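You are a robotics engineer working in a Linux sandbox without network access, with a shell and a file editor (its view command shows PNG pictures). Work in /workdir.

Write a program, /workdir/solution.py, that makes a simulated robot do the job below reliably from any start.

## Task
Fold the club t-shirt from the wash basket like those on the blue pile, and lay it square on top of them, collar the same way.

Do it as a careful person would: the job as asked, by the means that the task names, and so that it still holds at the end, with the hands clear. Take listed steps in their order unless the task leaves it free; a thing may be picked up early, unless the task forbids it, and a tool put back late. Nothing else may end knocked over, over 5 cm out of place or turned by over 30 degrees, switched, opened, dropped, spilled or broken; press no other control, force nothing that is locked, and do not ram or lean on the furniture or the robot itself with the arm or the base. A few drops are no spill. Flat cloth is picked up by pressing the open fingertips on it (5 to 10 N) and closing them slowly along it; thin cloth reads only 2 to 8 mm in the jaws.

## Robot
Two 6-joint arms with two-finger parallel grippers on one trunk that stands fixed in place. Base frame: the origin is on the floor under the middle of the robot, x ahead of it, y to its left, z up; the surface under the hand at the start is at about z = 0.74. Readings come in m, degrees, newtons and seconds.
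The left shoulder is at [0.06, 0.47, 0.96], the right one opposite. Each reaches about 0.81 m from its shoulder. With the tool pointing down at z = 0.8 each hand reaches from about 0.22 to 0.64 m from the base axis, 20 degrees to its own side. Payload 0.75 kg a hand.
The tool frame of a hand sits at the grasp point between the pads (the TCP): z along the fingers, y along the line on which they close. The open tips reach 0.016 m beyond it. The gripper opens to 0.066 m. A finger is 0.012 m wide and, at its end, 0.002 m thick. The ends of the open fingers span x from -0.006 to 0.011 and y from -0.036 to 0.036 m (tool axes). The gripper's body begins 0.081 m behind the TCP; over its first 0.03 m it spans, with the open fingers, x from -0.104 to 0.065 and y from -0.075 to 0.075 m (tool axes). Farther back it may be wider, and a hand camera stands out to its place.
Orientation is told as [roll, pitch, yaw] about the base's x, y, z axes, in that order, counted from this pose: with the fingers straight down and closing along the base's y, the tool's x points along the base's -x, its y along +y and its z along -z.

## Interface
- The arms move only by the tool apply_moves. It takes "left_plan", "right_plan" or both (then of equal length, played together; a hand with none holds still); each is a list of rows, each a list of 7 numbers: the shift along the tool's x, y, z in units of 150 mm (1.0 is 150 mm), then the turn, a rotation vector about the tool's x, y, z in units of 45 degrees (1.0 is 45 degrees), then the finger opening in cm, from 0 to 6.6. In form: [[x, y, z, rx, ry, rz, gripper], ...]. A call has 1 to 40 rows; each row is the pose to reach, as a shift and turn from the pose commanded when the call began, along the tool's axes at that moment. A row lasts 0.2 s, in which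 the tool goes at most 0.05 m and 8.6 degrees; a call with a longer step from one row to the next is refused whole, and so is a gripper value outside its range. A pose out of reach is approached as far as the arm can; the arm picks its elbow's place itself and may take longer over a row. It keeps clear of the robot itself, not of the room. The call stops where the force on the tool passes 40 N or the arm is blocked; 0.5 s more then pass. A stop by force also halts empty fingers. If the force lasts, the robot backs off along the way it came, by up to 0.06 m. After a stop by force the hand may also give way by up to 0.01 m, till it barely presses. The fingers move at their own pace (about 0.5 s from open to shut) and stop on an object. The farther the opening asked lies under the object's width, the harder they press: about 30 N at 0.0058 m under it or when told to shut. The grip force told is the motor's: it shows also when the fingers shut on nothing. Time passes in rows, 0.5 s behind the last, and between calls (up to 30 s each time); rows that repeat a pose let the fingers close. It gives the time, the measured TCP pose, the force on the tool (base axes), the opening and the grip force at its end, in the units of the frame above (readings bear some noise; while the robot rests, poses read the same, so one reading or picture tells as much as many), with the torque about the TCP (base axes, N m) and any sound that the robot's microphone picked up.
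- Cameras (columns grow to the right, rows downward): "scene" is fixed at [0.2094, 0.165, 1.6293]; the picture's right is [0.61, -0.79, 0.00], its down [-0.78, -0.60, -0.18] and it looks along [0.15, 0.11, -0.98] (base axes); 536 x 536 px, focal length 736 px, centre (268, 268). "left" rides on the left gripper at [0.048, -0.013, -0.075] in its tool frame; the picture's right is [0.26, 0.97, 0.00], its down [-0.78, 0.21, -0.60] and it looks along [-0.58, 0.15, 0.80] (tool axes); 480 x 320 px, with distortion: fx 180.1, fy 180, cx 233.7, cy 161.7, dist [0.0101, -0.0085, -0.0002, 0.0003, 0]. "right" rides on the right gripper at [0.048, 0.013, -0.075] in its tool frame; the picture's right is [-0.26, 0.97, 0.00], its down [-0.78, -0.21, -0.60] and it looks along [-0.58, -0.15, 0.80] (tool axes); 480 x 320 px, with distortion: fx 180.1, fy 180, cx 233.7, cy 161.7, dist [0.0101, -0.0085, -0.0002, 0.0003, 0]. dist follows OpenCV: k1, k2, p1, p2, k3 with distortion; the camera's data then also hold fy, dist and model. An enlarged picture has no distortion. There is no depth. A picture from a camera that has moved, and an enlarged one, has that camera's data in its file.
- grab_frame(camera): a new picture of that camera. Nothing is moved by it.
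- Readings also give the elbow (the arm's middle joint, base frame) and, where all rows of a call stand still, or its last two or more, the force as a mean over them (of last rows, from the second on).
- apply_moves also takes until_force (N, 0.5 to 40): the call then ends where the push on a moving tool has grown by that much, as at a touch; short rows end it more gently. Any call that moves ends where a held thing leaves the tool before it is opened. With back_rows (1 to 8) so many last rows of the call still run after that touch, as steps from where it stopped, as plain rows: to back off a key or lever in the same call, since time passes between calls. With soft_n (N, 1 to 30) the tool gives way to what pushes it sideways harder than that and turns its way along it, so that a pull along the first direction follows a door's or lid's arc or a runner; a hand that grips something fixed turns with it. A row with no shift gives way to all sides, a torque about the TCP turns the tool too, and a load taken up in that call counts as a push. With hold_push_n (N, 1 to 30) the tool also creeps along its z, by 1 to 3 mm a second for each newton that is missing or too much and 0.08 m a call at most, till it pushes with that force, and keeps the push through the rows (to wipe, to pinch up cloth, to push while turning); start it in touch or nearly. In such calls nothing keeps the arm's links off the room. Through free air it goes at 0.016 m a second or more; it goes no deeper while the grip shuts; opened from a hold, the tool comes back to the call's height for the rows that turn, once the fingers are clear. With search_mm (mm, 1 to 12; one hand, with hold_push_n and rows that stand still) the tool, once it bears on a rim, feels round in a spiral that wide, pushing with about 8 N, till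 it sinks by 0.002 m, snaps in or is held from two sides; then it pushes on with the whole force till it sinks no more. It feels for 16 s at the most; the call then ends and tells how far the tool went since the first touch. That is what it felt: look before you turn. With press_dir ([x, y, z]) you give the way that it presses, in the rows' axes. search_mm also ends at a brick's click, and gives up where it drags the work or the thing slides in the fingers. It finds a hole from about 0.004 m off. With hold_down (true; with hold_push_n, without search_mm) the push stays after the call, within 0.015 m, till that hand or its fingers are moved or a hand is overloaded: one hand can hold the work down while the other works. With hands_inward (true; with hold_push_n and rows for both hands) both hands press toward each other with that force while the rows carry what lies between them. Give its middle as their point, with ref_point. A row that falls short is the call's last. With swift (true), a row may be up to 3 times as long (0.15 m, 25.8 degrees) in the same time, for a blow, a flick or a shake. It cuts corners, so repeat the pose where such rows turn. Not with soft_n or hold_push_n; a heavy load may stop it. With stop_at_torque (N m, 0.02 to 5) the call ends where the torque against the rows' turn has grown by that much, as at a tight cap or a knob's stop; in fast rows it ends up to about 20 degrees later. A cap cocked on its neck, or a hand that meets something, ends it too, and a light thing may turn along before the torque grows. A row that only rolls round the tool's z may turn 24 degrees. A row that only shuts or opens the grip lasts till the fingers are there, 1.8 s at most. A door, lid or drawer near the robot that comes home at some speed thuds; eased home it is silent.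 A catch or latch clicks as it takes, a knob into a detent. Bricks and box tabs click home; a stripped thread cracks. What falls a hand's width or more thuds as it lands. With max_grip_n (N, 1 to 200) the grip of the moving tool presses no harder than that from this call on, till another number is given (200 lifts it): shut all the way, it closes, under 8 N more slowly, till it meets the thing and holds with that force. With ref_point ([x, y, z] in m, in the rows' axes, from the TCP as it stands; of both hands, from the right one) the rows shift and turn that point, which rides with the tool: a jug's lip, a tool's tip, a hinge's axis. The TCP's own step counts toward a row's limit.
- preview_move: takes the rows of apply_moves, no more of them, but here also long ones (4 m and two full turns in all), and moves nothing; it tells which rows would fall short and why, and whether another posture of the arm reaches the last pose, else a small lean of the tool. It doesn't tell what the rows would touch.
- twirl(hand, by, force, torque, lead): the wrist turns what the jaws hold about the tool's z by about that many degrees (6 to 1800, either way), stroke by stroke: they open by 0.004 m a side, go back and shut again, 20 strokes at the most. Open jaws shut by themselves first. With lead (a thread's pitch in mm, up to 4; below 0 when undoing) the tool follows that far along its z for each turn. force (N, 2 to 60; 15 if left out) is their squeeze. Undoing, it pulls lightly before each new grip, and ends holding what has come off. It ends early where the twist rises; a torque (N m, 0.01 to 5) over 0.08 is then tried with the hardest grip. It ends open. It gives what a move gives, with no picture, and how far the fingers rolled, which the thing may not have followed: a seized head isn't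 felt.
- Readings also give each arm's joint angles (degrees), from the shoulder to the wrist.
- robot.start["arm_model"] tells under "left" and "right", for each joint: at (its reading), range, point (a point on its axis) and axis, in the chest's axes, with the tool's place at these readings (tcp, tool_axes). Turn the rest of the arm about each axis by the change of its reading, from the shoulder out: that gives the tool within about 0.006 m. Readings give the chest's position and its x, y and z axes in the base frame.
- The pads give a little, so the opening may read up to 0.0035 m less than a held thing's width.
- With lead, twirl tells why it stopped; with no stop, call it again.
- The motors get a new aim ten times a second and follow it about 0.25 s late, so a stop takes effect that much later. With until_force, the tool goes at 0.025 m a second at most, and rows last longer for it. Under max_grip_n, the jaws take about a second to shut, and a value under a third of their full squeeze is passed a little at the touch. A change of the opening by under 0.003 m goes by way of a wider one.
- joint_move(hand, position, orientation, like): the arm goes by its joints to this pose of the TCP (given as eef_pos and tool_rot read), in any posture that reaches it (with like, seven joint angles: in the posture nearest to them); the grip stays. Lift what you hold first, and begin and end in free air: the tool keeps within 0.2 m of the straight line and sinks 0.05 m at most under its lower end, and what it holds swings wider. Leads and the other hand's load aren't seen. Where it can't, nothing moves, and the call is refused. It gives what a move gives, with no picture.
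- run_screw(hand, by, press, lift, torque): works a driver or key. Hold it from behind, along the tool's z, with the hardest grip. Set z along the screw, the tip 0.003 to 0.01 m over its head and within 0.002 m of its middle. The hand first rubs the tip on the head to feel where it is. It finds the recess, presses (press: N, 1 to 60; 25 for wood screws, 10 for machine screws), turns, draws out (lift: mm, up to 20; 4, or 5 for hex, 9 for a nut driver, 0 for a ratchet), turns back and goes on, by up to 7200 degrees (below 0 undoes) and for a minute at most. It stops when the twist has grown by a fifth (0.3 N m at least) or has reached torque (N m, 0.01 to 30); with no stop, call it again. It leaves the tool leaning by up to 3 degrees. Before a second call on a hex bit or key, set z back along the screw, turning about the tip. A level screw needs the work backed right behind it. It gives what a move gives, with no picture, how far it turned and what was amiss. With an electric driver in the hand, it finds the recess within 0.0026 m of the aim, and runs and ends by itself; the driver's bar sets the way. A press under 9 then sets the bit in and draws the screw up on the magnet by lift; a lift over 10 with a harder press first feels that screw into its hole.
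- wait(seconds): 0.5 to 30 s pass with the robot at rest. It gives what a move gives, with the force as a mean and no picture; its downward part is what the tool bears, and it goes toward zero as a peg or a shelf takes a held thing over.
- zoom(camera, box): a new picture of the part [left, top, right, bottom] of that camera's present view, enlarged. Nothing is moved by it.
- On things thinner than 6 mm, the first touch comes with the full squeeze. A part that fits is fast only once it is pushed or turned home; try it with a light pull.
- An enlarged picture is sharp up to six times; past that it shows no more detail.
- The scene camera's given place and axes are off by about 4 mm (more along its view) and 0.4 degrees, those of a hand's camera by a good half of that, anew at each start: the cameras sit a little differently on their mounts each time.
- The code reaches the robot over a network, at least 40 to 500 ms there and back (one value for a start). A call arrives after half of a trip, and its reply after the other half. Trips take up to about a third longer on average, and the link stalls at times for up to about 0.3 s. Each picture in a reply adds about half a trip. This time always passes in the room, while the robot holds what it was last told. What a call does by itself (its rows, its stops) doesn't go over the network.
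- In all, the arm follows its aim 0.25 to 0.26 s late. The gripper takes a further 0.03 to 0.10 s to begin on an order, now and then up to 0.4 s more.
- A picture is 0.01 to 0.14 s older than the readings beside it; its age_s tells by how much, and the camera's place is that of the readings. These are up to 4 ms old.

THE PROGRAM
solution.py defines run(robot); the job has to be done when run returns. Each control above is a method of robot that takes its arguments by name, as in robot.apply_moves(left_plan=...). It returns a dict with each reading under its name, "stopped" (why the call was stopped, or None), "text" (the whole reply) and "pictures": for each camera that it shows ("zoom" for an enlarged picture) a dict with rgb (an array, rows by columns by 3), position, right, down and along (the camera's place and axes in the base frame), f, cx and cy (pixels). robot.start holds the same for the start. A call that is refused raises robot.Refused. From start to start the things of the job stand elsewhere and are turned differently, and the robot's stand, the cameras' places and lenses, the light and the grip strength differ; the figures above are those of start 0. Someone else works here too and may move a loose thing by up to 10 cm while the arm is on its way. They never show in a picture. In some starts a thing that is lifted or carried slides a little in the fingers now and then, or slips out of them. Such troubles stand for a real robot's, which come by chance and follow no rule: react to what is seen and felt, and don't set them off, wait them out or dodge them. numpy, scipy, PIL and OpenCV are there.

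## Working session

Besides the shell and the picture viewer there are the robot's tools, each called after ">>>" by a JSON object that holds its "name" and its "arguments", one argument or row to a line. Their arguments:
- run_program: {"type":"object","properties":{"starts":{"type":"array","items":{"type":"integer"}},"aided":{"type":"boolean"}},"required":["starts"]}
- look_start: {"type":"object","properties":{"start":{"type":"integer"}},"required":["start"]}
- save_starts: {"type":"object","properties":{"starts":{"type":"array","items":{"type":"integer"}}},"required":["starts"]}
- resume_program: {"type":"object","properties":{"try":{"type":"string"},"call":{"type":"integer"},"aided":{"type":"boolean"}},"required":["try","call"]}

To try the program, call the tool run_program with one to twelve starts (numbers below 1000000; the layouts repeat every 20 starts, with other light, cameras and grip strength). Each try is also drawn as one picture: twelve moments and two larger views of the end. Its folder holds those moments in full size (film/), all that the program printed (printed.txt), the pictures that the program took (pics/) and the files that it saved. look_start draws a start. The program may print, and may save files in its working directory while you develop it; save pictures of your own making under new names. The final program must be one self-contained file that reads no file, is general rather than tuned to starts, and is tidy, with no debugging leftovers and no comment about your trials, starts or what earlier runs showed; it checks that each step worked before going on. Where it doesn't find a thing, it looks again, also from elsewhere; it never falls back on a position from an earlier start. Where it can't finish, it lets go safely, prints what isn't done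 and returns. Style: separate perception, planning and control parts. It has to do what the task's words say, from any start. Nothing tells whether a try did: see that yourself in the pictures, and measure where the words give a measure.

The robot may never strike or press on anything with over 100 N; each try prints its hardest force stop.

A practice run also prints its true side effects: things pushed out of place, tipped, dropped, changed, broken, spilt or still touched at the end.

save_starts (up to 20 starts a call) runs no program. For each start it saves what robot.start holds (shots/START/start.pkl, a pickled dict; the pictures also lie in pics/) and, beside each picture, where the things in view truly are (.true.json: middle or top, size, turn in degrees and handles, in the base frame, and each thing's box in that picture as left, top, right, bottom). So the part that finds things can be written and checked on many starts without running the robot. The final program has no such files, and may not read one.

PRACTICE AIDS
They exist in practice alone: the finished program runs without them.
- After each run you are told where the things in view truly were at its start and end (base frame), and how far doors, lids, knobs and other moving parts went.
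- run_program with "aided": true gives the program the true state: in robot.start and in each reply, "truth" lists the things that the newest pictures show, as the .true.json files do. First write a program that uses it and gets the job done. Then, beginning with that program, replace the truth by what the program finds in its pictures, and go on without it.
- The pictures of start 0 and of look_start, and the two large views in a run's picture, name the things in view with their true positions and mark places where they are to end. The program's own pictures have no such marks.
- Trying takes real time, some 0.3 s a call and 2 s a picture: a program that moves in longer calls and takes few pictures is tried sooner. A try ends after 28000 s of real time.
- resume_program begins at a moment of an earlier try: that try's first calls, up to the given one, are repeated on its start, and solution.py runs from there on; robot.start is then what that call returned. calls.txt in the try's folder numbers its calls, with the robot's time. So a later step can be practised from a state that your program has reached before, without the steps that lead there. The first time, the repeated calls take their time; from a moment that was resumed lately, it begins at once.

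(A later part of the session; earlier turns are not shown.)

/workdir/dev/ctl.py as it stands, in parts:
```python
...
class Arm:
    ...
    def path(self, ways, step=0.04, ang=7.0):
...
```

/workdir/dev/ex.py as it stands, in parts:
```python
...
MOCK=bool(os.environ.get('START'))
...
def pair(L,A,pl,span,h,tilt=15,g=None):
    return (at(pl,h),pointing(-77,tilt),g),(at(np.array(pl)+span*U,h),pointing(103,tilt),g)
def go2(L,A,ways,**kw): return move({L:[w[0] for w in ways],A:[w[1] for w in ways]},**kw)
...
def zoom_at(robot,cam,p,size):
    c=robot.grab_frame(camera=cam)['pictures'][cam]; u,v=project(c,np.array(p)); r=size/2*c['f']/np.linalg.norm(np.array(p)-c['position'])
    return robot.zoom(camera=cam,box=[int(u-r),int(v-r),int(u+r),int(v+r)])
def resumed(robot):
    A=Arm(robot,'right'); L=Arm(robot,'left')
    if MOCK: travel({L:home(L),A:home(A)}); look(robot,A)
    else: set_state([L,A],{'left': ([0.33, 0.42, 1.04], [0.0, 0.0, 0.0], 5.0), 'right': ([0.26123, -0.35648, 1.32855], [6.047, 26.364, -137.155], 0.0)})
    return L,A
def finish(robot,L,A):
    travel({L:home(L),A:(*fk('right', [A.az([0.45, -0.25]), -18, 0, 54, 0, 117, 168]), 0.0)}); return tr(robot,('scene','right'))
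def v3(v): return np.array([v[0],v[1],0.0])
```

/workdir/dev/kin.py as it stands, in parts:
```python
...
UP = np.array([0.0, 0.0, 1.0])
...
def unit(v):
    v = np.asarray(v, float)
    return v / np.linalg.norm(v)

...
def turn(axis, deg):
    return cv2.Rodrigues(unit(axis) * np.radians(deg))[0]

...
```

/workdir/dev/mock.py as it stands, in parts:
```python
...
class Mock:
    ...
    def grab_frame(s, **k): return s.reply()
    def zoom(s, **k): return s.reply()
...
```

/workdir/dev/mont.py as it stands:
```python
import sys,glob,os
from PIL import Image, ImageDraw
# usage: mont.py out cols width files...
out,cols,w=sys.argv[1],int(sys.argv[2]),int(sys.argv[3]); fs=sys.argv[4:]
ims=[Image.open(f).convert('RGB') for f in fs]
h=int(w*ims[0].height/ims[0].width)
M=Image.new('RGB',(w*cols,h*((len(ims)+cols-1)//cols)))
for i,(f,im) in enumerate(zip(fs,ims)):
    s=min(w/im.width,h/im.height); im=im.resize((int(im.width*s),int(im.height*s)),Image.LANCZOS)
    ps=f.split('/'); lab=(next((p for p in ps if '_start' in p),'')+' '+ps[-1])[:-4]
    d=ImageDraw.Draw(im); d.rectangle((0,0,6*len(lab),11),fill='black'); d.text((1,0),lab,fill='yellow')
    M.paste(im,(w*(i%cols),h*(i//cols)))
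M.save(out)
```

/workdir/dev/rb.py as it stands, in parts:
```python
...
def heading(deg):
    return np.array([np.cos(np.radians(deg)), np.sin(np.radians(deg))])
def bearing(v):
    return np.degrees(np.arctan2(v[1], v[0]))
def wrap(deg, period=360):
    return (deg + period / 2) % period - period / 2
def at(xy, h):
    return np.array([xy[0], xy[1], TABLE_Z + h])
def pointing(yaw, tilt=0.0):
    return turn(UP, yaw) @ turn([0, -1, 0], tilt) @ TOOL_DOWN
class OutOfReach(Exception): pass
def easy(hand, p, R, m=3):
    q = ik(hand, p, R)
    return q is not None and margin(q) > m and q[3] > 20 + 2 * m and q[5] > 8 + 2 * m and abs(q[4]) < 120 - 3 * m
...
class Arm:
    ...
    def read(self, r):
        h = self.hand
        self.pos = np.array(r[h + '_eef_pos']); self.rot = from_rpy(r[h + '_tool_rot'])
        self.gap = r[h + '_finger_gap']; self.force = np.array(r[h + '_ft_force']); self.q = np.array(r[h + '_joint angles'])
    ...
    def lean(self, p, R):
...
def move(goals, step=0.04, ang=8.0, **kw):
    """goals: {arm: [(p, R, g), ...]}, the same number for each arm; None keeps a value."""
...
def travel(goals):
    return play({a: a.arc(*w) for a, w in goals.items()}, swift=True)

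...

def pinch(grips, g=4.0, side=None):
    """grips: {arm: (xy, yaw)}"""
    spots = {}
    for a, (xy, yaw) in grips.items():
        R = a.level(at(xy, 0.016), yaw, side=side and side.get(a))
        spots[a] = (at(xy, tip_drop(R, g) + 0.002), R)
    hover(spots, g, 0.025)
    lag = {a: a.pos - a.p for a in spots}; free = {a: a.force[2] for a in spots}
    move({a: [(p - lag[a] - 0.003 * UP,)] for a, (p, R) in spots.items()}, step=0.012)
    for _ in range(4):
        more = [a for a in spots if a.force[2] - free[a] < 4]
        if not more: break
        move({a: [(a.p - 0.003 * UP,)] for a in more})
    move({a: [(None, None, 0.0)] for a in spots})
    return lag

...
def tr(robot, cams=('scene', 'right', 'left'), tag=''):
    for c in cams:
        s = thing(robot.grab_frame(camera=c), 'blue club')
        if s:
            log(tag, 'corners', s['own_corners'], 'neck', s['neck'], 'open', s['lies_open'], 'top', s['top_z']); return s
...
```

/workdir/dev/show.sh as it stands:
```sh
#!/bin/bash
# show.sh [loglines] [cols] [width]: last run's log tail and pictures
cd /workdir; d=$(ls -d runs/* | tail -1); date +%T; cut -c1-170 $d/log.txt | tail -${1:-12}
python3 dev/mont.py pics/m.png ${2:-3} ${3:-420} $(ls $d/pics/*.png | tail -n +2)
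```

View /workdir/pics/m.png

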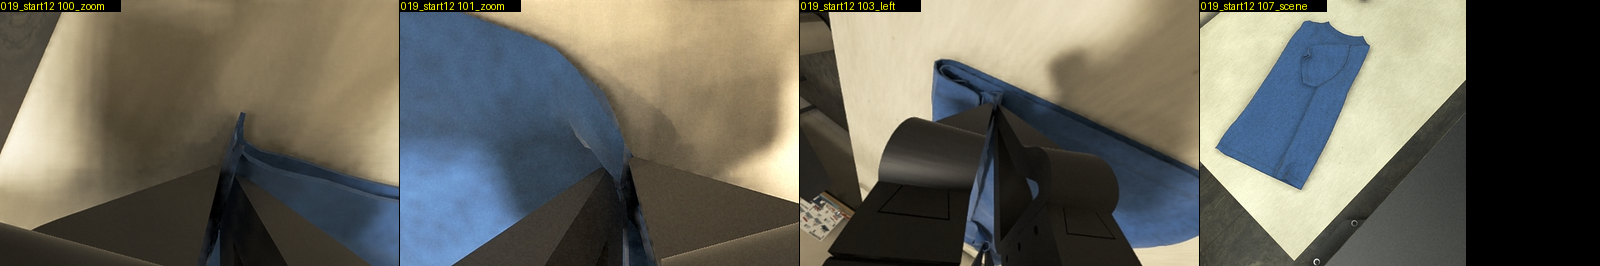

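View /workdir/runs/019_start12/pics/107_scene.png

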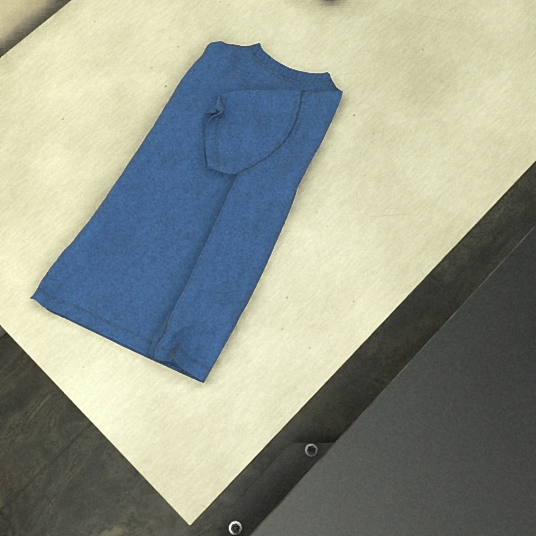

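```bash
cd /workdir && cat >> dev/ex.py <<'E'
def flip(robot,L,A,pl,pr,u,v,dl,dr):
    pinch({L:(pl,bearing(u)),A:(pr,bearing(u))},3.6,{L:-80,A:100})
    ws=[]; RL,RA=L.R,A.R; ax=np.cross(UP,v3(v))
    for t in (30,60,90,120,150,180):
        c,s=(1-np.cos(np.radians(t)))/2,np.sin(np.radians(t)); T=turn(ax,30*t/180)
        ws.append(((at(pl+dl*c*v,0.02+0.012*c+0.4*dl*s),T@RL),(at(pr+dr*c*v,0.02+0.012*c+0.38*dr*s),T@RA)))
    go2(L,A,ws,step=0.03)
    go2(L,A,[((None,None,3.0),)*2,((L.p+0.1*UP+0.03*v3(v),),(A.p+0.1*UP+0.03*v3(v),))])
E
cat > solution.py <<'E'
import sys; sys.path.insert(0,'/workdir/dev')
from ex import *
def run(robot):
    L,A=resumed(robot)
    u,v=heading(-69),heading(21)
    pl=np.array([0.41,-0.004])+0.016*u-0.082*v; pr=np.array([0.56,-0.396])-0.094*v-0.03*u
    pinch({L:(pl,-69),A:(pr,111)},4.0,{L:-80,A:100})
    sp=np.linalg.norm((L.p-A.p)[:2])+0.012; o=np.array([0.28,-0.03])
    go2(L,A,[pair(L,A,o+0.10*V,sp,0.2),pair(L,A,o+0.0*V,sp,0.42)]); robot.grab_frame(camera='left')
    go2(L,A,[pair(L,A,o-0.04*V,sp,0.38),pair(L,A,o+0.27*V,sp,0.03)]); robot.grab_frame(camera='left')
    go2(L,A,[pair(L,A,o+0.27*V,sp,0.03,g=5.0),pair(L,A,o+0.28*V-0.01*U,sp+0.02,0.15)])
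    s=finish(robot,L,A); C=np.array(s['own_corners'])[:,:2]; nk=np.array(s['neck'][:2])
    if MOCK: return
    u=heading(bearing(nk-C[0])-20.7); v=heading(bearing(u)+90)
    flip(robot,L,A,C[1]+0.018*u+0.010*v,C[2]+0.012*v-0.012*u,u,v,0.13,0.24) if False else None
    u=heading(bearing(nk-C[1])-20.7); v=heading(bearing(u)+90)
    flip(robot,L,A,C[1]+0.018*u+0.010*v,C[2]+0.012*v-0.012*u,u,v,0.13,0.24)
    finish(robot,L,A)
E
python3 -W ignore dev/mock.py 12
```

```text
12 ok 26
```

>>> {"name": "resume_program", "arguments": {
  "try": "018_start12",
  "call": 71,
  "aided": true
}}

```text
start 12: the program ran to its end; ended at 214 s after 20 calls; force stops 0; side effects: none; picture: runs/020_start12/film.png
truly, at the start (base frame, m): blue club t-shirt middle [0.43, -0.129, 0.776], its own corners (two of the hem, then the upper outer ends) [[0.413, -0.168, 0.746], [0.409, -0.109, 0.745], [0.379, -0.053, 0.745], [0.48, -0.166, 0.745]], the middle of its top edge [0.428, -0.065, 0.769], 20% lying open; wash basket middle [0.421, -0.13, 0.77], turned -75.0 degrees
truly, at the end (base frame, m): blue club t-shirt middle [0.522, -0.195, 0.75], its own corners (two of the hem, then the upper outer ends) [[0.447, 0.022, 0.748], [0.488, 0.002, 0.758], [0.572, -0.314, 0.757], [0.484, -0.317, 0.746]], the middle of its top edge [0.571, -0.382, 0.742], 41% lying open
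```

```bash
/workdir/dev/show.sh 32 2 520
```

```text
22:57:56
166.3 r [ 0.461 -0.402  0.843] e[-1  1  0] F[0 1 0] tilt 0 gap 39.9 t3 
167.8 l [ 0.339 -0.048  0.783] e[-8 -2 -6] F[ 1 -1  0] tilt 2 gap 39.9 t1 
167.8 r [ 0.461 -0.402  0.783] e[-1  0 -2] F[0 0 1] tilt 0 gap 39.9 t1 
169.2 l [ 0.347 -0.047  0.762] e[-11  -1  -4] F[-3  5  5] tilt 2 gap 39.8 t3 
169.2 r [ 0.463 -0.402  0.757] e[-2  0  1] F[-4  0 12] tilt 0 gap 40.5 t3 
175.0 l [ 0.347 -0.047  0.762] e[-8  0 -5] F[-2  4  5] tilt 2 gap 2.9 t33 
175.0 r [ 0.463 -0.402  0.757] e[1 1 1] F[-2  0  9] tilt 0 gap 4.4 t33 
178.4 l [ 0.28 -0.03  1.16] e[ -1  -7 -14] F[ 1 -2  1] tilt 25 gap 2.9 t16 
178.4 r [ 0.367 -0.405  1.16 ] e[-3 -3 -9] F[0 0 0] tilt 15 gap 4.3 t16 
182.6 l [0.543 0.031 0.77 ] e[-11  -1  -8] F[-4  3  3] tilt 19 gap 2.9 t17 
182.6 r [ 0.63  -0.345  0.77 ] e[-4  2 -6] F[-4 -1  2] tilt 15 gap 4.3 t17 
186.4 l [0.551 0.043 0.89 ] e[-11   0 -34] F[ 0  0 -1] tilt 20 gap 50.5 t15 
186.4 r [ 0.642 -0.352  0.89 ] e[ -7   1 -25] F[ 0  0 -1] tilt 14 gap 50.5 t15 
190.0 l [0.33 0.42 1.04] e[ 0  1 -2] F[2 0 0] tilt 0 gap 50.5 t3 
190.0 r [ 0.261 -0.356  1.329] e[-4  0 -2] F[ 0 -1  2] tilt 27 gap 0.0 t3 
 corners [[0.463, 0.025, 0.748], [0.368, -0.007, 0.742], [0.326, -0.351, 0.745], [0.487, -0.318, 0.749]] neck [0.576, -0.385, 0.742] open 0.69 top 0.763
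193.7 l [ 0.38  -0.023  0.843] e[-12  -2 -13] F[-2  2  0] tilt 2 gap 35.5 t2 
193.7 r [ 0.336 -0.337  0.843] e[-2  2  0] F[0 2 0] tilt 0 gap 36.0 t2 
195.1 l [ 0.38  -0.023  0.783] e[-8 -3 -6] F[0 0 1] tilt 2 gap 35.5 t2 
195.1 r [ 0.336 -0.337  0.783] e[0 2 0] F[0 0 1] tilt 0 gap 36.0 t2 
196.6 l [ 0.388 -0.02   0.762] e[-10  -2  -4] F[-3  4  4] tilt 2 gap 35.4 t5 
196.6 r [ 0.337 -0.339  0.755] e[1 2 3] F[-2 -1 14] tilt 0 gap 36.4 t5 
197.7 l [ 0.388 -0.02   0.759] e[-9 -3 -1] F[-4  4  8] tilt 2 gap 35.2 t7 
203.5 l [ 0.388 -0.02   0.759] e[-5 -3 -1] F[-2  1  8] tilt 2 gap 7.8 t35 
203.5 r [ 0.337 -0.339  0.755] e[2 2 3] F[-3  0 15] tilt 0 gap 3.4 t35 
207.2 l [ 0.509 -0.005  0.772] e[-9 -4 -7] F[0 0 3] tilt 20 gap 7.7 t19 
207.2 r [ 0.574 -0.304  0.772] e[-3  2 -3] F[1 0 2] tilt 15 gap 3.4 t19 
209.5 l [ 0.539 -0.001  0.872] e[-12   2 -35] F[ 0 -1 -1] tilt 24 gap 29.8 t11 
209.5 r [ 0.603 -0.299  0.872] e[ -8   3 -23] F[ 0  0 -2] tilt 6 gap 30.4 t11 
213.0 l [0.33 0.42 1.04] e[-5 -9 -4] F[2 0 0] tilt 0 gap 49.6 t2 
213.0 r [ 0.261 -0.356  1.329] e[-2  1 -6] F[2 1 2] tilt 27 gap 0.0 t2 
 corners [[0.447, 0.022, 0.748], [0.488, 0.002, 0.758], [0.572, -0.314, 0.757], [0.484, -0.317, 0.746]] neck [0.571, -0.382, 0.742] open 0.41 top 0.78
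```

View /workdir/pics/m.png

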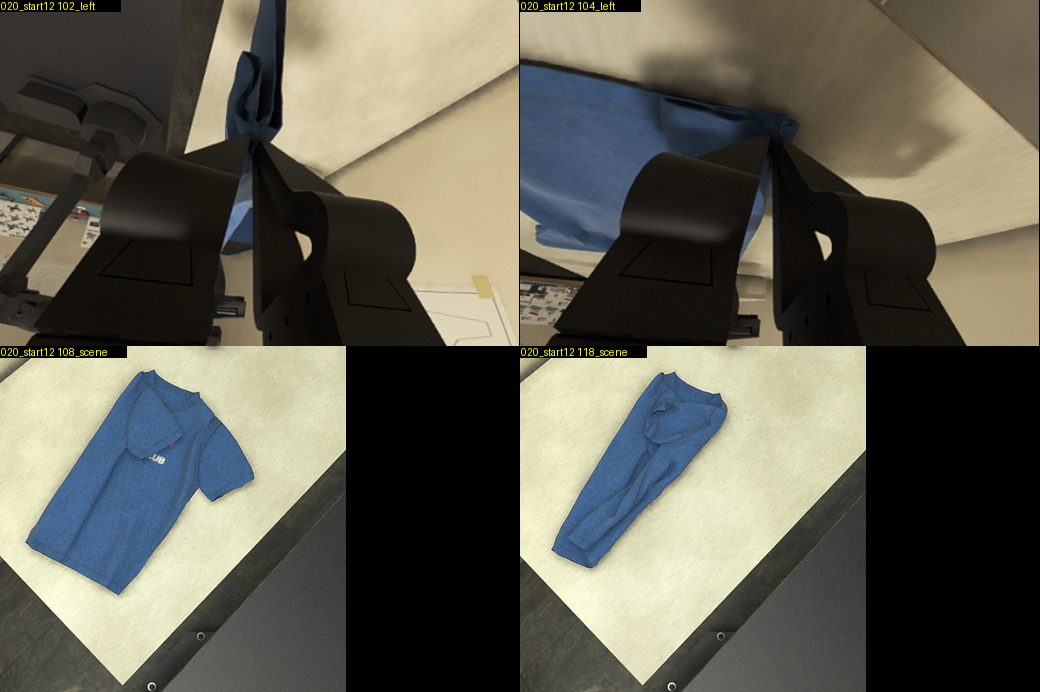

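```bash
cd /workdir && cat > solution.py <<'E'
import sys; sys.path.insert(0,'/workdir/dev')
from ex import *
def run(robot):
    L,A=resumed(robot)
    u,v=heading(-69),heading(21)
    pl=np.array([0.41,-0.004])+0.016*u-0.082*v; pr=np.array([0.56,-0.396])-0.104*v-0.035*u
    pinch({L:(pl,-69),A:(pr,111)},4.0,{L:-80,A:100})
    sp=np.linalg.norm((L.p-A.p)[:2])+0.012
    def P(xy,b,hl,hr,g=None,s=0): return (at(xy,hl),pointing(b,15),g),(at(np.array(xy)+(sp+s)*np.sqrt(1-((hl-hr)/sp)**2)*heading(b),hr),pointing(b+180,15),g)
    go2(L,A,[P([.38,-.02],-77,.2,.2),P([.23,-.04],-85,.38,.40)]); robot.grab_frame(camera='left')
    go2(L,A,[P([.23,-.04],-85,.29,.35),P([.56,.03],-77,.03,.03),P([.56,.03],-77,.03,.03,5.0),P([.57,.04],-77,.15,.15,s=.02)])
    s=finish(robot,L,A); C=np.array(s['own_corners'])[:,:2]; nk=np.array(s['neck'][:2])
    if MOCK: nk=np.array([.576,-.385]); C[1]=[.33,-.01]; C[2]=[.33,-.35]
    u=heading(bearing(nk-C[1])-20.7); v=heading(bearing(u)+90)
    flip(robot,L,A,C[1]+0.018*u+0.010*v,C[2]+0.012*v-0.012*u,u,v,0.14,0.235)
    s=finish(robot,L,A); C=np.array(s['own_corners'])[:,:2]; nk=np.array(s['neck'][:2]); h=C[:2].mean(0)
    if MOCK: nk=np.array([.576,-.385]); h=np.array([.48,.02])
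    u=unit(nk-h); p=h+0.012*u
    pinch({A:(p,bearing(u)+90)},5.0); robot.grab_frame(camera='right'); R=A.R; ws=[]
    for t in (30,60,90,120,150,180):
        c,s=(1-np.cos(np.radians(t)))/2,np.sin(np.radians(t))
        ws.append((at(p+0.33*c*u,0.02+0.025*c+0.13*s),turn(np.cross(UP,v3(u)),30*t/180)@turn(UP,wrap(bearing(u)-bearing(R[:,1]),180)*t/180)@R))
    move({A:ws},step=0.03); robot.grab_frame(camera='right')
    move({A:[(None,None,3.0),(A.p+0.1*UP+0.03*v3(u),)]})
    finish(robot,L,A)
E
python3 -W ignore dev/mock.py 12; tail -12 /tmp/log.txt
```

```text
12 ok 63
48.6 r [0.483 0.008 0.784] e[0 0 0] F[0 0 0] tilt 20 gap 50.0 t0  
49.9 r [0.483 0.008 0.756] e[0 0 0] F[0 0 0] tilt 20 gap 50.0 t0  
50.8 r [0.483 0.008 0.753] e[0 0 0] F[0 0 0] tilt 20 gap 50.0 t0  
51.7 r [0.483 0.008 0.75 ] e[0 0 0] F[0 0 0] tilt 20 gap 50.0 t0  
52.6 r [0.483 0.008 0.747] e[0 0 0] F[0 0 0] tilt 20 gap 50.0 t0  
53.5 r [0.483 0.008 0.744] e[0 0 0] F[0 0 0] tilt 20 gap 50.0 t0  
54.4 r [0.483 0.008 0.744] e[0 0 0] F[0 0 0] tilt 20 gap 4.0 t0  
58.7 r [ 0.559 -0.313  0.785] e[0 0 0] F[0 0 0] tilt 36 gap 4.0 t0  
60.2 r [ 0.566 -0.342  0.885] e[0 0 0] F[0 0 0] tilt 36 gap 30.0 t0  
62.9 l [0.33 0.42 1.04] e[0 0 0] F[0 0 0] tilt 0 gap 50.0 t0  
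62.9 r [ 0.261 -0.356  1.329] e[0 0 0] F[0 0 0] tilt 27 gap 4.0 t0  
 corners [[0.413, -0.168, 0.746], [0.409, -0.109, 0.745], [0.379, -0.053, 0.745], [0.48, -0.166, 0.745]] neck [0.428, -0.065, 0.769] open 0.2 top 0.845
```

```bash
cd /workdir && python3 - <<'E'
s=open('solution.py').read()
s=s.replace("pinch({A:(p,bearing(u)+90)},5.0)","pinch({A:(p,bearing(u))},5.0)").replace("@turn(UP,wrap(bearing(u)-bearing(R[:,1]),180)*t/180)@R","@R").replace("30*t/180","12*t/180").replace("p+0.33*c*u","p+0.35*c*u")
open('solution.py','w').write(s)
E
python3 -W ignore dev/mock.py 12
```

```text
12 ok 65
```

>>> {"name": "resume_program", "arguments": {
  "try": "018_start12",
  "call": 71,
  "aided": true
}}

```text
start 12: the program ran to its end; ended at 236 s after 28 calls; force stops 0; side effects: none; picture: runs/021_start12/film.png
truly, at the start (base frame, m): blue club t-shirt middle [0.43, -0.129, 0.776], its own corners (two of the hem, then the upper outer ends) [[0.413, -0.168, 0.746], [0.409, -0.109, 0.745], [0.379, -0.053, 0.745], [0.48, -0.166, 0.745]], the middle of its top edge [0.428, -0.065, 0.769], 20% lying open; wash basket middle [0.421, -0.13, 0.77], turned -75.0 degrees
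truly, at the end (base frame, m): blue club t-shirt middle [0.526, -0.273, 0.754], its own corners (two of the hem, then the upper outer ends) [[0.544, -0.318, 0.78], [0.53, -0.349, 0.777], [0.531, -0.278, 0.757], [0.49, -0.312, 0.748]], the middle of its top edge [0.548, -0.38, 0.742], 26% lying open
```

```bash
/workdir/dev/show.sh 12 3 520
```

```text
23:03:53
214.4 r [ 0.261 -0.356  1.329] e[-2 -3 -2] F[1 1 1] tilt 27 gap 0.0 t4 
 corners [[0.469, 0.03, 0.75], [0.452, 0.011, 0.749], [0.531, -0.284, 0.756], [0.492, -0.318, 0.751]] neck [0.55, -0.387, 0.742] open 0.52 top 0.778
218.5 r [0.463 0.009 0.844] e[ -2  -2 -13] F[-3 -3  0] tilt 22 gap 50.3 t3 
219.9 r [0.463 0.009 0.784] e[-1 -1 -5] F[0 1 2] tilt 22 gap 50.3 t1 
221.2 r [0.465 0.01  0.761] e[-2 -1 -2] F[-3 -3  5] tilt 22 gap 50.3 t4 
222.2 r [0.465 0.01  0.758] e[-1  0  1] F[-3 -4  8] tilt 22 gap 50.3 t6 
224.6 r [0.465 0.01  0.758] e[1 2 1] F[-2 -1  8] tilt 22 gap 4.1 t12 
229.6 r [ 0.538 -0.333  0.785] e[-7  2 -6] F[-3 -1  2] tilt 34 gap 4.1 t26 
231.9 r [ 0.545 -0.362  0.885] e[ -6   3 -20] F[ 0  0 -1] tilt 34 gap 29.9 t11 
235.6 l [0.33 0.42 1.04] e[-2 -4 -4] F[ 2 -1  0] tilt 0 gap 49.8 t5 
235.6 r [ 0.261 -0.356  1.329] e[-2 -1 -6] F[ 0  0 -2] tilt 27 gap 0.0 t5 
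 corners [[0.544, -0.318, 0.78], [0.53, -0.349, 0.777], [0.531, -0.278, 0.757], [0.49, -0.312, 0.748]] neck [0.548, -0.38, 0.742] open 0.26 top 0.792
```

View /workdir/pics/m.png

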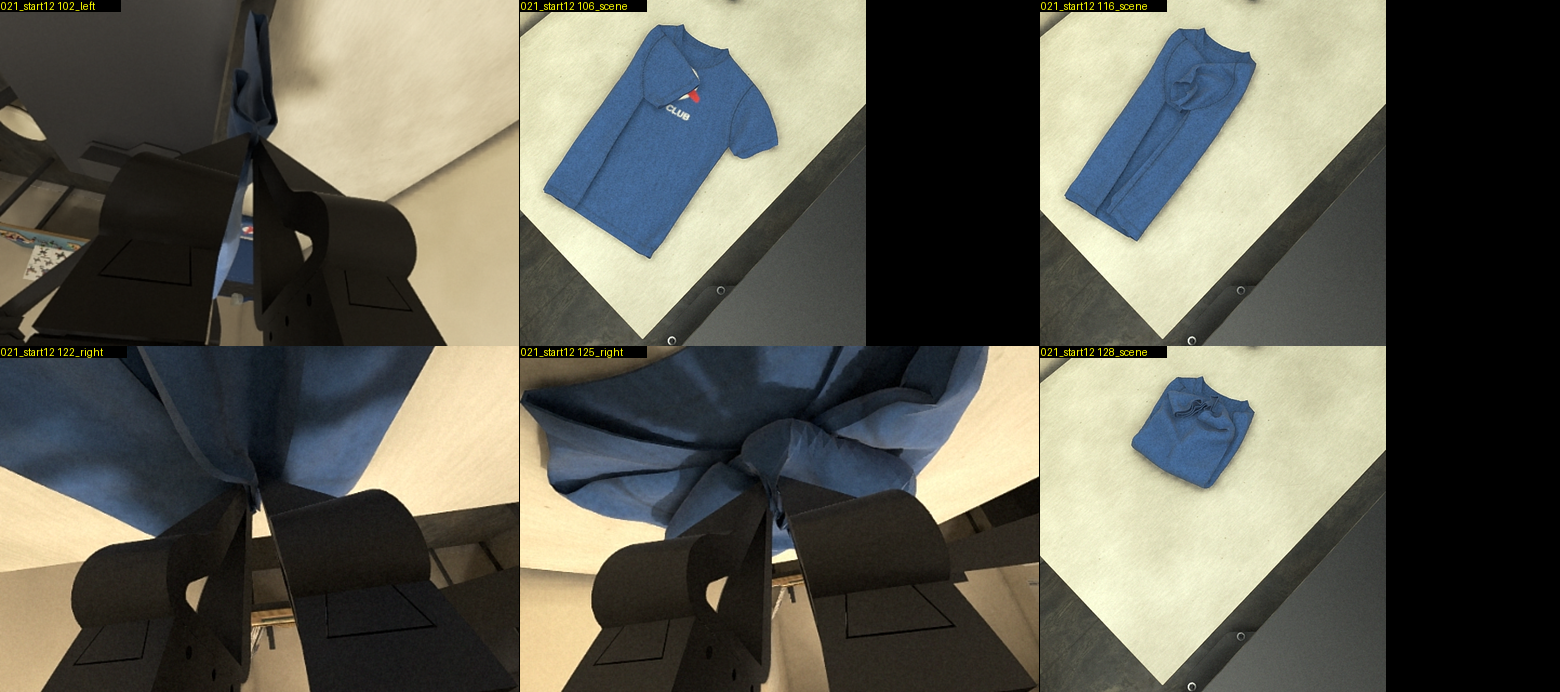

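```bash
cd /workdir && grep -n grab runs/021_start12/calls.txt | tail -6 && cat >> dev/ex.py <<'E'
def pile_look(robot,A,c=(0.433,-0.888)):
    az=A.az(c); p=at(np.array(c)+0.0*heading(az),0.36); travel({A:(p,A.lean(p,pointing(az,8)),0.0)})
    tr(robot,('right',)); robot.zoom(camera='right',box=[130,0,340,140])
    p=at(np.array(c)+[0.0,0.26],0.17); travel({A:(p,pointing(-90,62)@turn(UP,175),0.0)})
    robot.zoom(camera='right',box=[130,0,340,140])
E
cat > solution.py <<'E'
import sys; sys.path.insert(0,'/workdir/dev')
from ex import *
def run(robot):
    L,A=resumed(robot)
    u=heading(-80); p=np.array([0.51,-0.175])+0.014*u
    pinch({A:(p,10)},5.5); robot.grab_frame(camera='right')
    move({A:[(at(p+0.05*u,0.14),),(at(p+0.14*u,0.24),),(at(p+0.14*u,0.34),)]}); robot.grab_frame(camera='right')
    R=pointing(-90)
    move({A:[(at([0.5,-0.6],0.34),pointing(-45)),(at([0.56,-0.888],0.34),R)]},step=0.03)
    move({A:[(at([0.58,-0.888],0.275),R),(at([0.325,-0.888],0.075),turn([0,1,0],-30)@R)]},step=0.025); robot.grab_frame(camera='right')
    move({A:[(None,None,4.0),(A.p+[-0.03,0,0.03],),(A.p+[-0.03,0,0.15],)]})
    pile_look(robot,A)
E
python3 -W ignore dev/mock.py 12
```

```text
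77:77 178.8 s grab_frame
80:80 188.3 s grab_frame
88:88 214.8 s grab_frame
94:94 224.9 s grab_frame
96:96 230.0 s grab_frame
99:99 235.9 s grab_frame
12 ok 31
```

>>> {"name": "resume_program", "arguments": {
  "try": "021_start12",
  "call": 99,
  "aided": true
}}

```text
start 12: the program ran to its end; ended at 264 s after 16 calls; force stops 0; side effects: none; picture: runs/022_start12/film.png
truly, at the start (base frame, m): blue club t-shirt middle [0.43, -0.129, 0.776], its own corners (two of the hem, then the upper outer ends) [[0.413, -0.168, 0.746], [0.409, -0.109, 0.745], [0.379, -0.053, 0.745], [0.48, -0.166, 0.745]], the middle of its top edge [0.428, -0.065, 0.769], 20% lying open; wash basket middle [0.421, -0.13, 0.77], turned -75.0 degrees
truly, at the end (base frame, m): blue club t-shirt middle [0.418, -0.895, 0.8], its own corners (two of the hem, then the upper outer ends) [[0.527, -0.967, 0.792], [0.511, -0.892, 0.789], [0.429, -0.911, 0.791], [0.46, -0.848, 0.803]], the middle of its top edge [0.53, -0.879, 0.802], 24% lying open; folded blue t-shirt middle [0.432, -0.888, 0.771], turned -89.0 degrees; wash basket middle [0.686, -0.626, 0.77], turned -91.0 degrees; folded blue t-shirt middle [0.431, -0.885, 0.75], turned -91.0 degrees
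```

```bash
/workdir/dev/show.sh 16 3 480
```

```text
23:11:21
238.5 r [ 0.512 -0.189  0.843] e[-6 -5 -8] F[-1  0  0] tilt 0 gap 55.4 t2 
239.9 r [ 0.512 -0.189  0.783] e[-1 -2 -4] F[0 0 1] tilt 0 gap 55.4 t2 
241.3 r [ 0.514 -0.186  0.759] e[-1 -3  2] F[-3 -2  9] tilt 0 gap 55.4 t10 
242.8 r [ 0.514 -0.186  0.759] e[ 1 -3  1] F[-1 -2  7] tilt 0 gap 4.8 t10 
246.3 r [ 0.537 -0.327  1.08 ] e[-1  0 -8] F[-3 -1 -2] tilt 0 gap 4.6 t17 
251.7 r [ 0.56  -0.888  1.08 ] e[ -1   1 -18] F[-4  2 -2] tilt 37 gap 4.3 t24 
255.7 r [ 0.325 -0.888  0.815] e[ 5  2 -8] F[ 1 -1  0] tilt 30 gap 4.4 t23 
258.6 r [ 0.295 -0.888  0.965] e[ -1   3 -27] F[ 0  0 -1] tilt 30 gap 40.5 t13 
260.0 r [ 0.433 -0.888  1.1  ] e[  0   4 -16] F[-2  3 -2] tilt 18 gap 0.0 t1 
 corners [[0.527, -0.967, 0.792], [0.511, -0.892, 0.789], [0.429, -0.911, 0.791], [0.46, -0.848, 0.803]] neck [0.53, -0.879, 0.802] open 0.24 top 0.83
263.5 r [ 0.433 -0.628  0.91 ] e[ -1  -1 -16] F[ 1  0 -2] tilt 62 gap 0.0 t2 
```

View /workdir/pics/m.png

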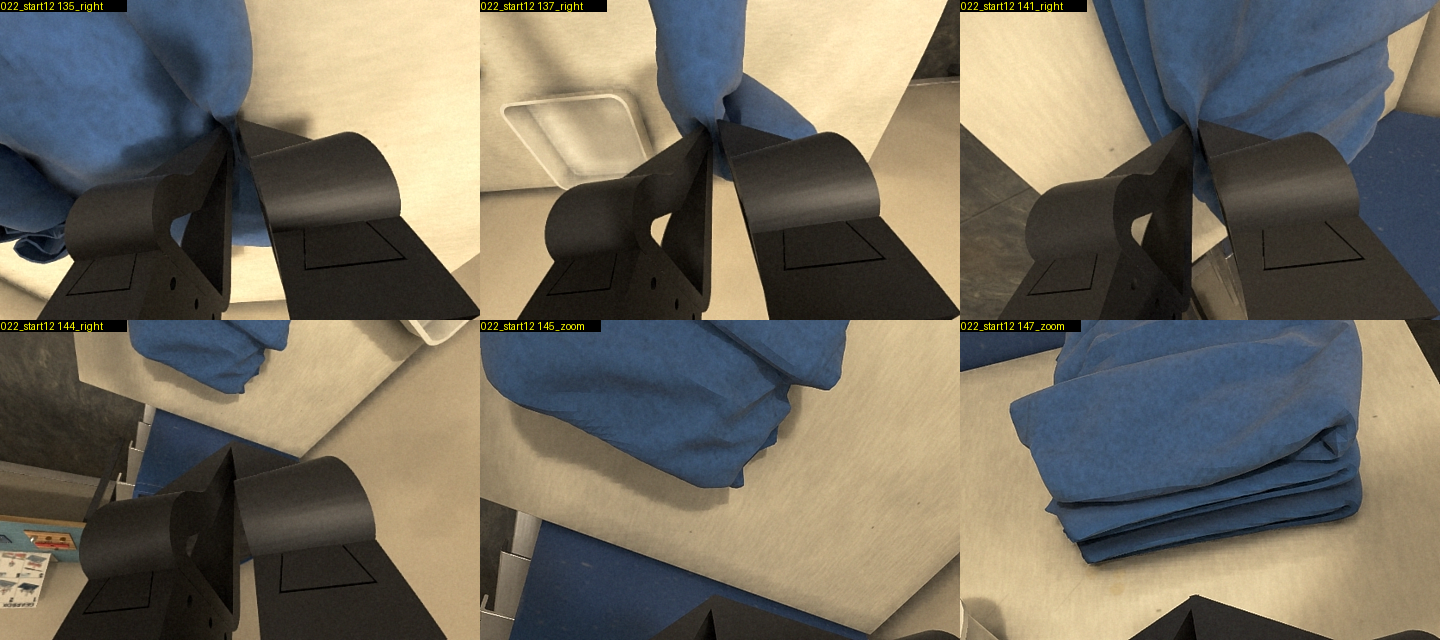

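```bash
cd /workdir && cat >> dev/ex.py <<'E'
def aim(a,target,d,yaw=None,tilt0=0,side=None):
    az=a.az(target) if side is None else side
    for t in range(tilt0,80,2):
        R=pointing(az,t)@turn(UP,0 if yaw is None else wrap(az-yaw))
        sy=1 if a.hand=='right' else -1
        p=np.array(target)-R@(np.array([0.048,0.013*sy,-0.075])+d*np.array([-0.119,-0.03*sy,0.992]))
        if easy(a.hand,p,R) and p[0]>0.24: return p,R,0.0
    raise OutOfReach('aim')
def pile_look(robot,A,c=(0.433,-0.888)):
    travel({A:aim(A,at(c,0.06),0.5,75-180)}); robot.zoom(camera='right',box=[135,0,333,132]); tr(robot,('right',))
    travel({A:aim(A,at(c,0.04),0.36,-90-165,58,-90)}); robot.zoom(camera='right',box=[135,0,333,132])
E
cat > solution.py <<'E'
import sys; sys.path.insert(0,'/workdir/dev')
from ex import *
def run(robot):
    L,A=resumed(robot)
    u=heading(-80); p=np.array([0.51,-0.175])+0.016*u
    zoom_at(robot,'scene',[0.526,-0.273,0.76],0.32)
    pinch({A:(p,10)},6.6)
    move({A:[(at(p+0.05*u,0.14),),(at(p+0.14*u,0.24),),(at(p+0.14*u,0.34),)]})
    travel({L:aim(L,A.p-0.12*UP,0.5,None,70)}); robot.zoom(camera='left',box=[135,0,333,132])
    R=pointing(-90)
    move({A:[(at([0.5,-0.6],0.34),pointing(-45)),(at([0.56,-0.888],0.34),R)]},step=0.03)
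    move({A:[(at([0.59,-0.888],0.275),R),(at([0.34,-0.888],0.075),turn([0,1,0],-35)@R)]},step=0.025)
    move({A:[(None,None,4.0),(A.p+[-0.03,0,0.03],),(A.p+[-0.03,0,0.15],)]})
    pile_look(robot,A)
E
python3 -W ignore dev/mock.py 12
```

```text
12 FAIL OutOfReach('aim') [9]
```

>>> {"name": "resume_program", "arguments": {
  "try": "021_start12",
  "call": 99,
  "aided": true
}}

```text
start 12: the program crashed; ended at 251 s after 7 calls; force stops 0; side effects: club shirt is still touched; picture: runs/023_start12/film.png
truly, at the start (base frame, m): blue club t-shirt middle [0.43, -0.129, 0.776], its own corners (two of the hem, then the upper outer ends) [[0.413, -0.168, 0.746], [0.409, -0.109, 0.745], [0.379, -0.053, 0.745], [0.48, -0.166, 0.745]], the middle of its top edge [0.428, -0.065, 0.769], 20% lying open; wash basket middle [0.421, -0.13, 0.77], turned -75.0 degrees
truly, at the end (base frame, m): blue club t-shirt middle [0.533, -0.335, 0.983], its own corners (two of the hem, then the upper outer ends) [[0.571, -0.369, 0.882], [0.534, -0.372, 0.884], [0.546, -0.355, 0.993], [0.502, -0.334, 0.954]], the middle of its top edge [0.537, -0.356, 0.866], 12% lying open
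Traceback (most recent call last):
  File "solution.py", line 9, in run
    travel({L:aim(L,A.p-0.12*UP,0.5,None,70)}); robot.zoom(camera='left',box=[135,0,333,132])
              ~~~^^^^^^^^^^^^^^^^^^^^^^^^^^^
  File "/workdir/dev/ex.py", line 77, in aim
    raise OutOfReach('aim')
rb.OutOfReach: aim
```

```bash
/workdir/dev/show.sh 8 3 520
```

```text
23:13:52
239.5 r [ 0.513 -0.191  0.843] e[-4 -4 -7] F[0 0 1] tilt 0 gap 66.0 t2 
240.9 r [ 0.513 -0.191  0.783] e[-1 -3 -3] F[0 0 1] tilt 0 gap 66.0 t3 
242.4 r [ 0.514 -0.188  0.758] e[ 0 -3  4] F[-3 -3 10] tilt 0 gap 66.0 t9 
248.3 r [ 0.514 -0.188  0.758] e[ 2 -2  4] F[-1 -2  9] tilt 0 gap 7.1 t46 
251.3 r [ 0.537 -0.329  1.08 ] e[-2  0 -9] F[-3 -1 -2] tilt 0 gap 6.5 t18 
```

View /workdir/pics/m.png

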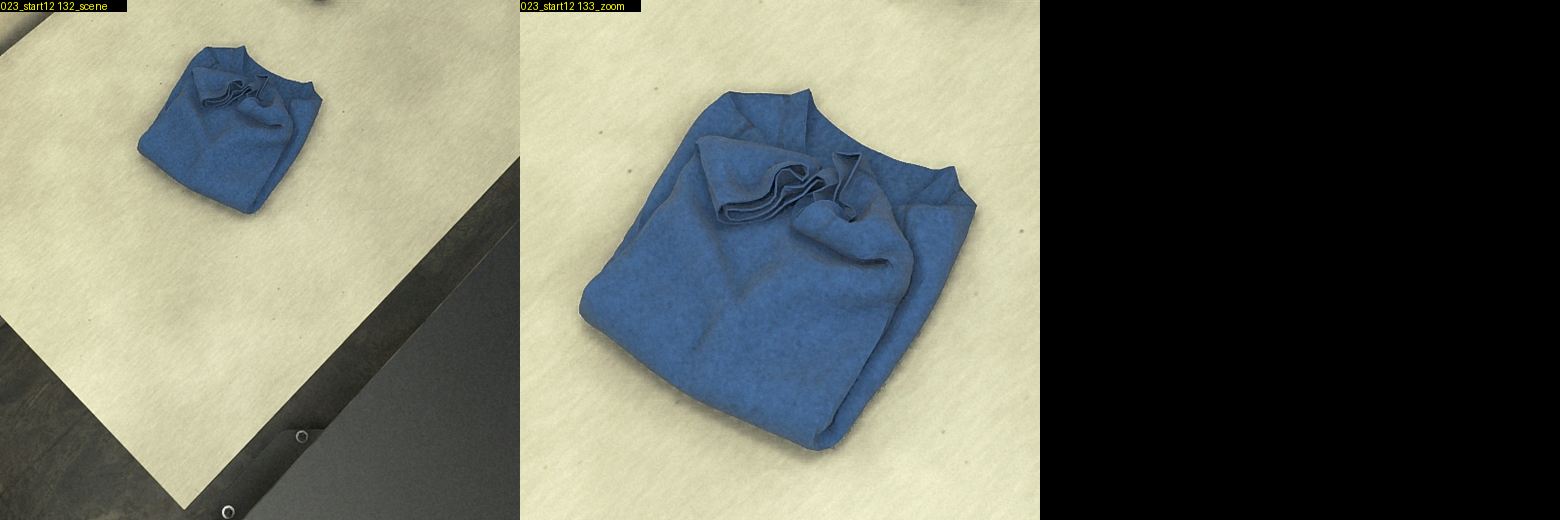

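```bash
cd /workdir && sed -i 's/travel({L:aim(L,A.p-0.12\*UP,0.5,None,70)})/travel({L:(at([0.42,0.05],0.27),pointing(-73,85),0.0)})/' solution.py && python3 -W ignore dev/mock.py 12
```

```text
12 FAIL OutOfReach('left', array([0.42, 0.05, 1.01]), array([  37.27784201,   18.83226313,    0.        ,  112.28794518,
        128.71474576,   48.19573862, -143.83966599])) [9]
```

```bash
cd /workdir && sed -i 's/at(\[0.42,0.05\],0.27),pointing(-73,85)/at([0.33,0.02],0.36),pointing(-57,70)/' solution.py && python3 -W ignore dev/mock.py 12
```

```text
12 FAIL OutOfReach('left', array([0.33, 0.02, 1.1 ]), array([ 60.16889621,  -1.43751131,   0.        , 109.52155195,
       -56.88715381,   3.55562915,  57.92142276])) [9]
```

```bash
cd /workdir && sed -i 's/at(\[0.33,0.02\],0.36),pointing(-57,70)/at([0.36,-0.03],0.45),pointing(-59,56)/' solution.py && python3 -W ignore dev/mock.py 12
```

```text
12 ok 34
```

>>> {"name": "resume_program", "arguments": {
  "try": "021_start12",
  "call": 99,
  "aided": true
}}

```text
start 12: the program ran to its end; ended at 272 s after 17 calls; force stops 0; side effects: none; picture: runs/024_start12/film.png
truly, at the start (base frame, m): blue club t-shirt middle [0.43, -0.129, 0.776], its own corners (two of the hem, then the upper outer ends) [[0.413, -0.168, 0.746], [0.409, -0.109, 0.745], [0.379, -0.053, 0.745], [0.48, -0.166, 0.745]], the middle of its top edge [0.428, -0.065, 0.769], 20% lying open; wash basket middle [0.421, -0.13, 0.77], turned -75.0 degrees
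truly, at the end (base frame, m): blue club t-shirt middle [0.417, -0.89, 0.798], its own corners (two of the hem, then the upper outer ends) [[0.519, -0.98, 0.787], [0.51, -0.888, 0.786], [0.42, -0.904, 0.79], [0.444, -0.851, 0.801]], the middle of its top edge [0.526, -0.89, 0.783], 25% lying open; folded blue t-shirt middle [0.432, -0.888, 0.771], turned -89.0 degrees; folded blue t-shirt middle [0.431, -0.885, 0.75], turned -91.0 degrees; wash basket middle [0.686, -0.626, 0.77], turned -91.0 degrees
```

```bash
cd /workdir; dev/show.sh 6 3 520; python3 dev/mont.py pics/m.png 3 520 $(ls runs/024*/pics/*zoom.png | tail -3)
```

```text
23:17:32
258.7 r [ 0.56  -0.888  1.08 ] e[ -1   3 -17] F[-3  2 -2] tilt 37 gap 4.9 t26 
262.8 r [ 0.34  -0.888  0.815] e[ 1  4 -6] F[1 0 2] tilt 35 gap 4.9 t25 
265.2 r [ 0.31  -0.888  0.965] e[ -3   5 -22] F[ 0  0 -2] tilt 35 gap 39.9 t11 
267.0 r [ 0.37  -0.802  1.207] e[  1  -3 -11] F[-1  1 -2] tilt 14 gap 0.0 t1 
 corners [[0.519, -0.98, 0.787], [0.51, -0.888, 0.786], [0.42, -0.904, 0.79], [0.444, -0.851, 0.801]] neck [0.526, -0.89, 0.783] open 0.25 top 0.836
271.4 r [ 0.434 -0.646  0.925] e[ -2   1 -11] F[ 2  0 -1] tilt 58 gap 0.0 t2 
```

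View /workdir/pics/m.png

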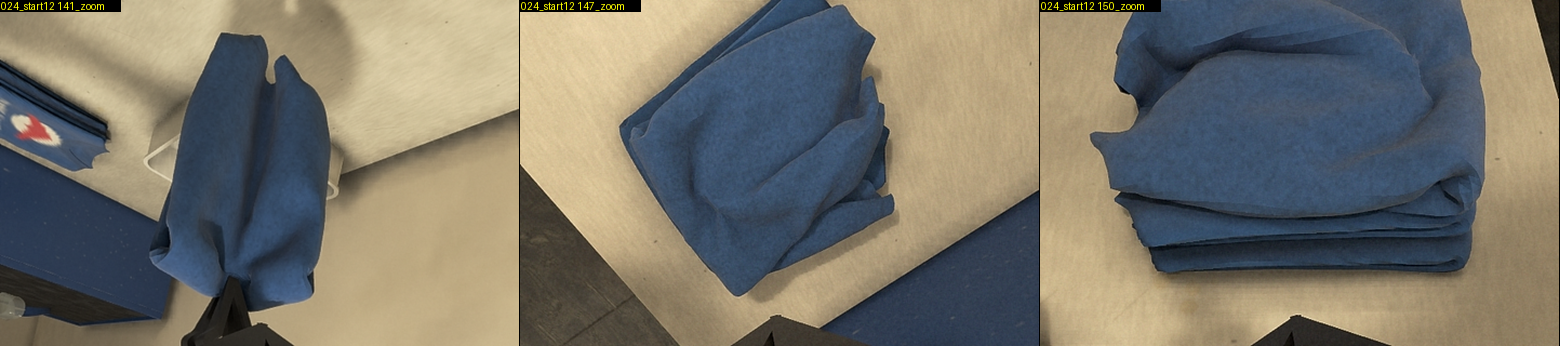

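```bash
cd /workdir && sed -i 's/def pinch(grips, g=4.0, side=None):/def pinch(grips, g=4.0, side=None, slack=60):/; s/R = a.level(at(xy, 0.016), yaw, side=/R = a.level(at(xy, 0.016), yaw, slack, side=/' dev/rb.py && sed -i 's/aim(A,at(c,0.06),0.5,75-180)); robot.zoom(camera=.right.,box=\[135,0,333,132\])/aim(A,at(c,0.06),0.58,-90)); robot.zoom(camera="right",box=[135,0,333,132])/; s/aim(A,at(c,0.06),0.5,75-180)/aim(A,at(c,0.06),0.58,-90)/; s/aim(A,at(c,0.04),0.36,-90-165,58,-90)/aim(A,at(c,0.06),0.42,-90-165,52,-90)/' dev/ex.py && cat > solution.py <<'E'
import sys; sys.path.insert(0,'/workdir/dev')
from ex import *
def run(robot):
    L,A=resumed(robot)
    nk=np.array([0.55,-0.387]); h=np.array([0.46,0.022]); u=unit(nk-h); p=h+0.012*u; ax=np.cross(UP,v3(u))
    pinch({A:(p,bearing(u)+90)},4.4,slack=0); robot.grab_frame(camera='right'); R=A.R; ws=[]
    for t in (30,60,90,120,150,180):
        c,s=(1-np.cos(np.radians(t)))/2,np.sin(np.radians(t))
        ws.append((at(p+0.375*c*u,0.02+0.02*c+0.14*s),turn(ax,35*t/180)@R))
    move({A:ws},step=0.03); robot.grab_frame(camera='right')
    move({A:[(None,None,3.0),(A.p+0.02*UP+0.03*v3(u),),(A.p+0.1*UP+0.04*v3(u),)]})
    s=finish(robot,L,A); zoom_at(robot,'scene',[0.526,-0.273,0.76],0.32)
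    if not MOCK: nk=np.array(s['neck'][:2])
    p=nk-0.026*u
    pinch({A:(p,bearing(u)+90)},6.6,slack=0); robot.grab_frame(camera='right'); R=A.R
    move({A:[(at(p-0.05*u,0.14),),(at(p-0.14*u,0.24),),(at(p-0.14*u,0.34),)]})
    travel({L:(at([0.36,-0.03],0.45),pointing(-59,56),0.0)}); robot.zoom(camera='left',box=[135,0,333,132])
    R=pointing(90)
    move({A:[(at([0.42,-0.6],0.34),pointing(60)),(at([0.33,-0.888],0.34),R)]},step=0.03)
    move({A:[(at([0.30,-0.888],0.27),R),(at([0.525,-0.888],0.075),turn([0,1,0],35)@R)]},step=0.025); robot.grab_frame(camera='right')
    move({A:[(None,None,4.0),(A.p+[0.03,0,0.03],),(A.p+[0.03,0,0.15],)]})
    pile_look(robot,A)
E
python3 -W ignore dev/mock.py 12; tail -8 /tmp/log.txt
```

```text
12 ok 55
35.2 r [ 0.514 -0.225  1.08 ] e[0 0 0] F[0 0 0] tilt 3 gap 4.0 t0  
37.3 l [ 0.36 -0.03  1.19] e[0 0 0] F[0 0 0] tilt 56 gap 4.0 t0  
42.8 r [ 0.33  -0.888  1.08 ] e[0 0 0] F[0 0 0] tilt 0 gap 4.0 t0  
46.7 r [ 0.525 -0.888  0.815] e[0 0 0] F[0 0 0] tilt 11 gap 4.0 t0  
48.8 r [ 0.555 -0.888  0.965] e[0 0 0] F[0 0 0] tilt 23 gap 40.0 t0  
51.5 r [ 0.324 -0.74   1.266] e[0 0 0] F[0 0 0] tilt 20 gap 4.0 t0  
 corners [[0.413, -0.168, 0.746], [0.409, -0.109, 0.745], [0.379, -0.053, 0.745], [0.48, -0.166, 0.745]] neck [0.428, -0.065, 0.769] open 0.2 top 0.845
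54.6 r [ 0.434 -0.62   1.012] e[0 0 0] F[0 0 0] tilt 52 gap 4.0 t0  
```

```bash
cd /workdir && sed -i 's/R=pointing(90)/R=pointing(-90)/; s/pointing(60))/pointing(-45))/; s/turn(\[0,1,0\],35)@R/A.level(at([0.525,-0.888],0.075),-90,0)/' solution.py && python3 -W ignore dev/mock.py 12
```

```text
12 ok 54
```

>>> {"name": "resume_program", "arguments": {
  "try": "021_start12",
  "call": 88,
  "aided": true
}}

```text
start 12: the program ran to its end; ended at 271 s after 29 calls; force stops 0; side effects: none; picture: runs/025_start12/film.png
truly, at the start (base frame, m): blue club t-shirt middle [0.43, -0.129, 0.776], its own corners (two of the hem, then the upper outer ends) [[0.413, -0.168, 0.746], [0.409, -0.109, 0.745], [0.379, -0.053, 0.745], [0.48, -0.166, 0.745]], the middle of its top edge [0.428, -0.065, 0.769], 20% lying open; wash basket middle [0.421, -0.13, 0.77], turned -75.0 degrees
truly, at the end (base frame, m): blue club t-shirt middle [0.385, -0.819, 0.781], its own corners (two of the hem, then the upper outer ends) [[0.46, -0.943, 0.783], [0.524, -0.894, 0.808], [0.36, -0.784, 0.741], [0.325, -0.721, 0.766]], the middle of its top edge [0.39, -0.737, 0.742], 29% lying open; wash basket middle [0.686, -0.626, 0.77], turned -91.0 degrees; folded blue t-shirt middle [0.433, -0.888, 0.771], turned -89.0 degrees; folded blue t-shirt middle [0.431, -0.885, 0.75], turned -91.0 degrees
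```

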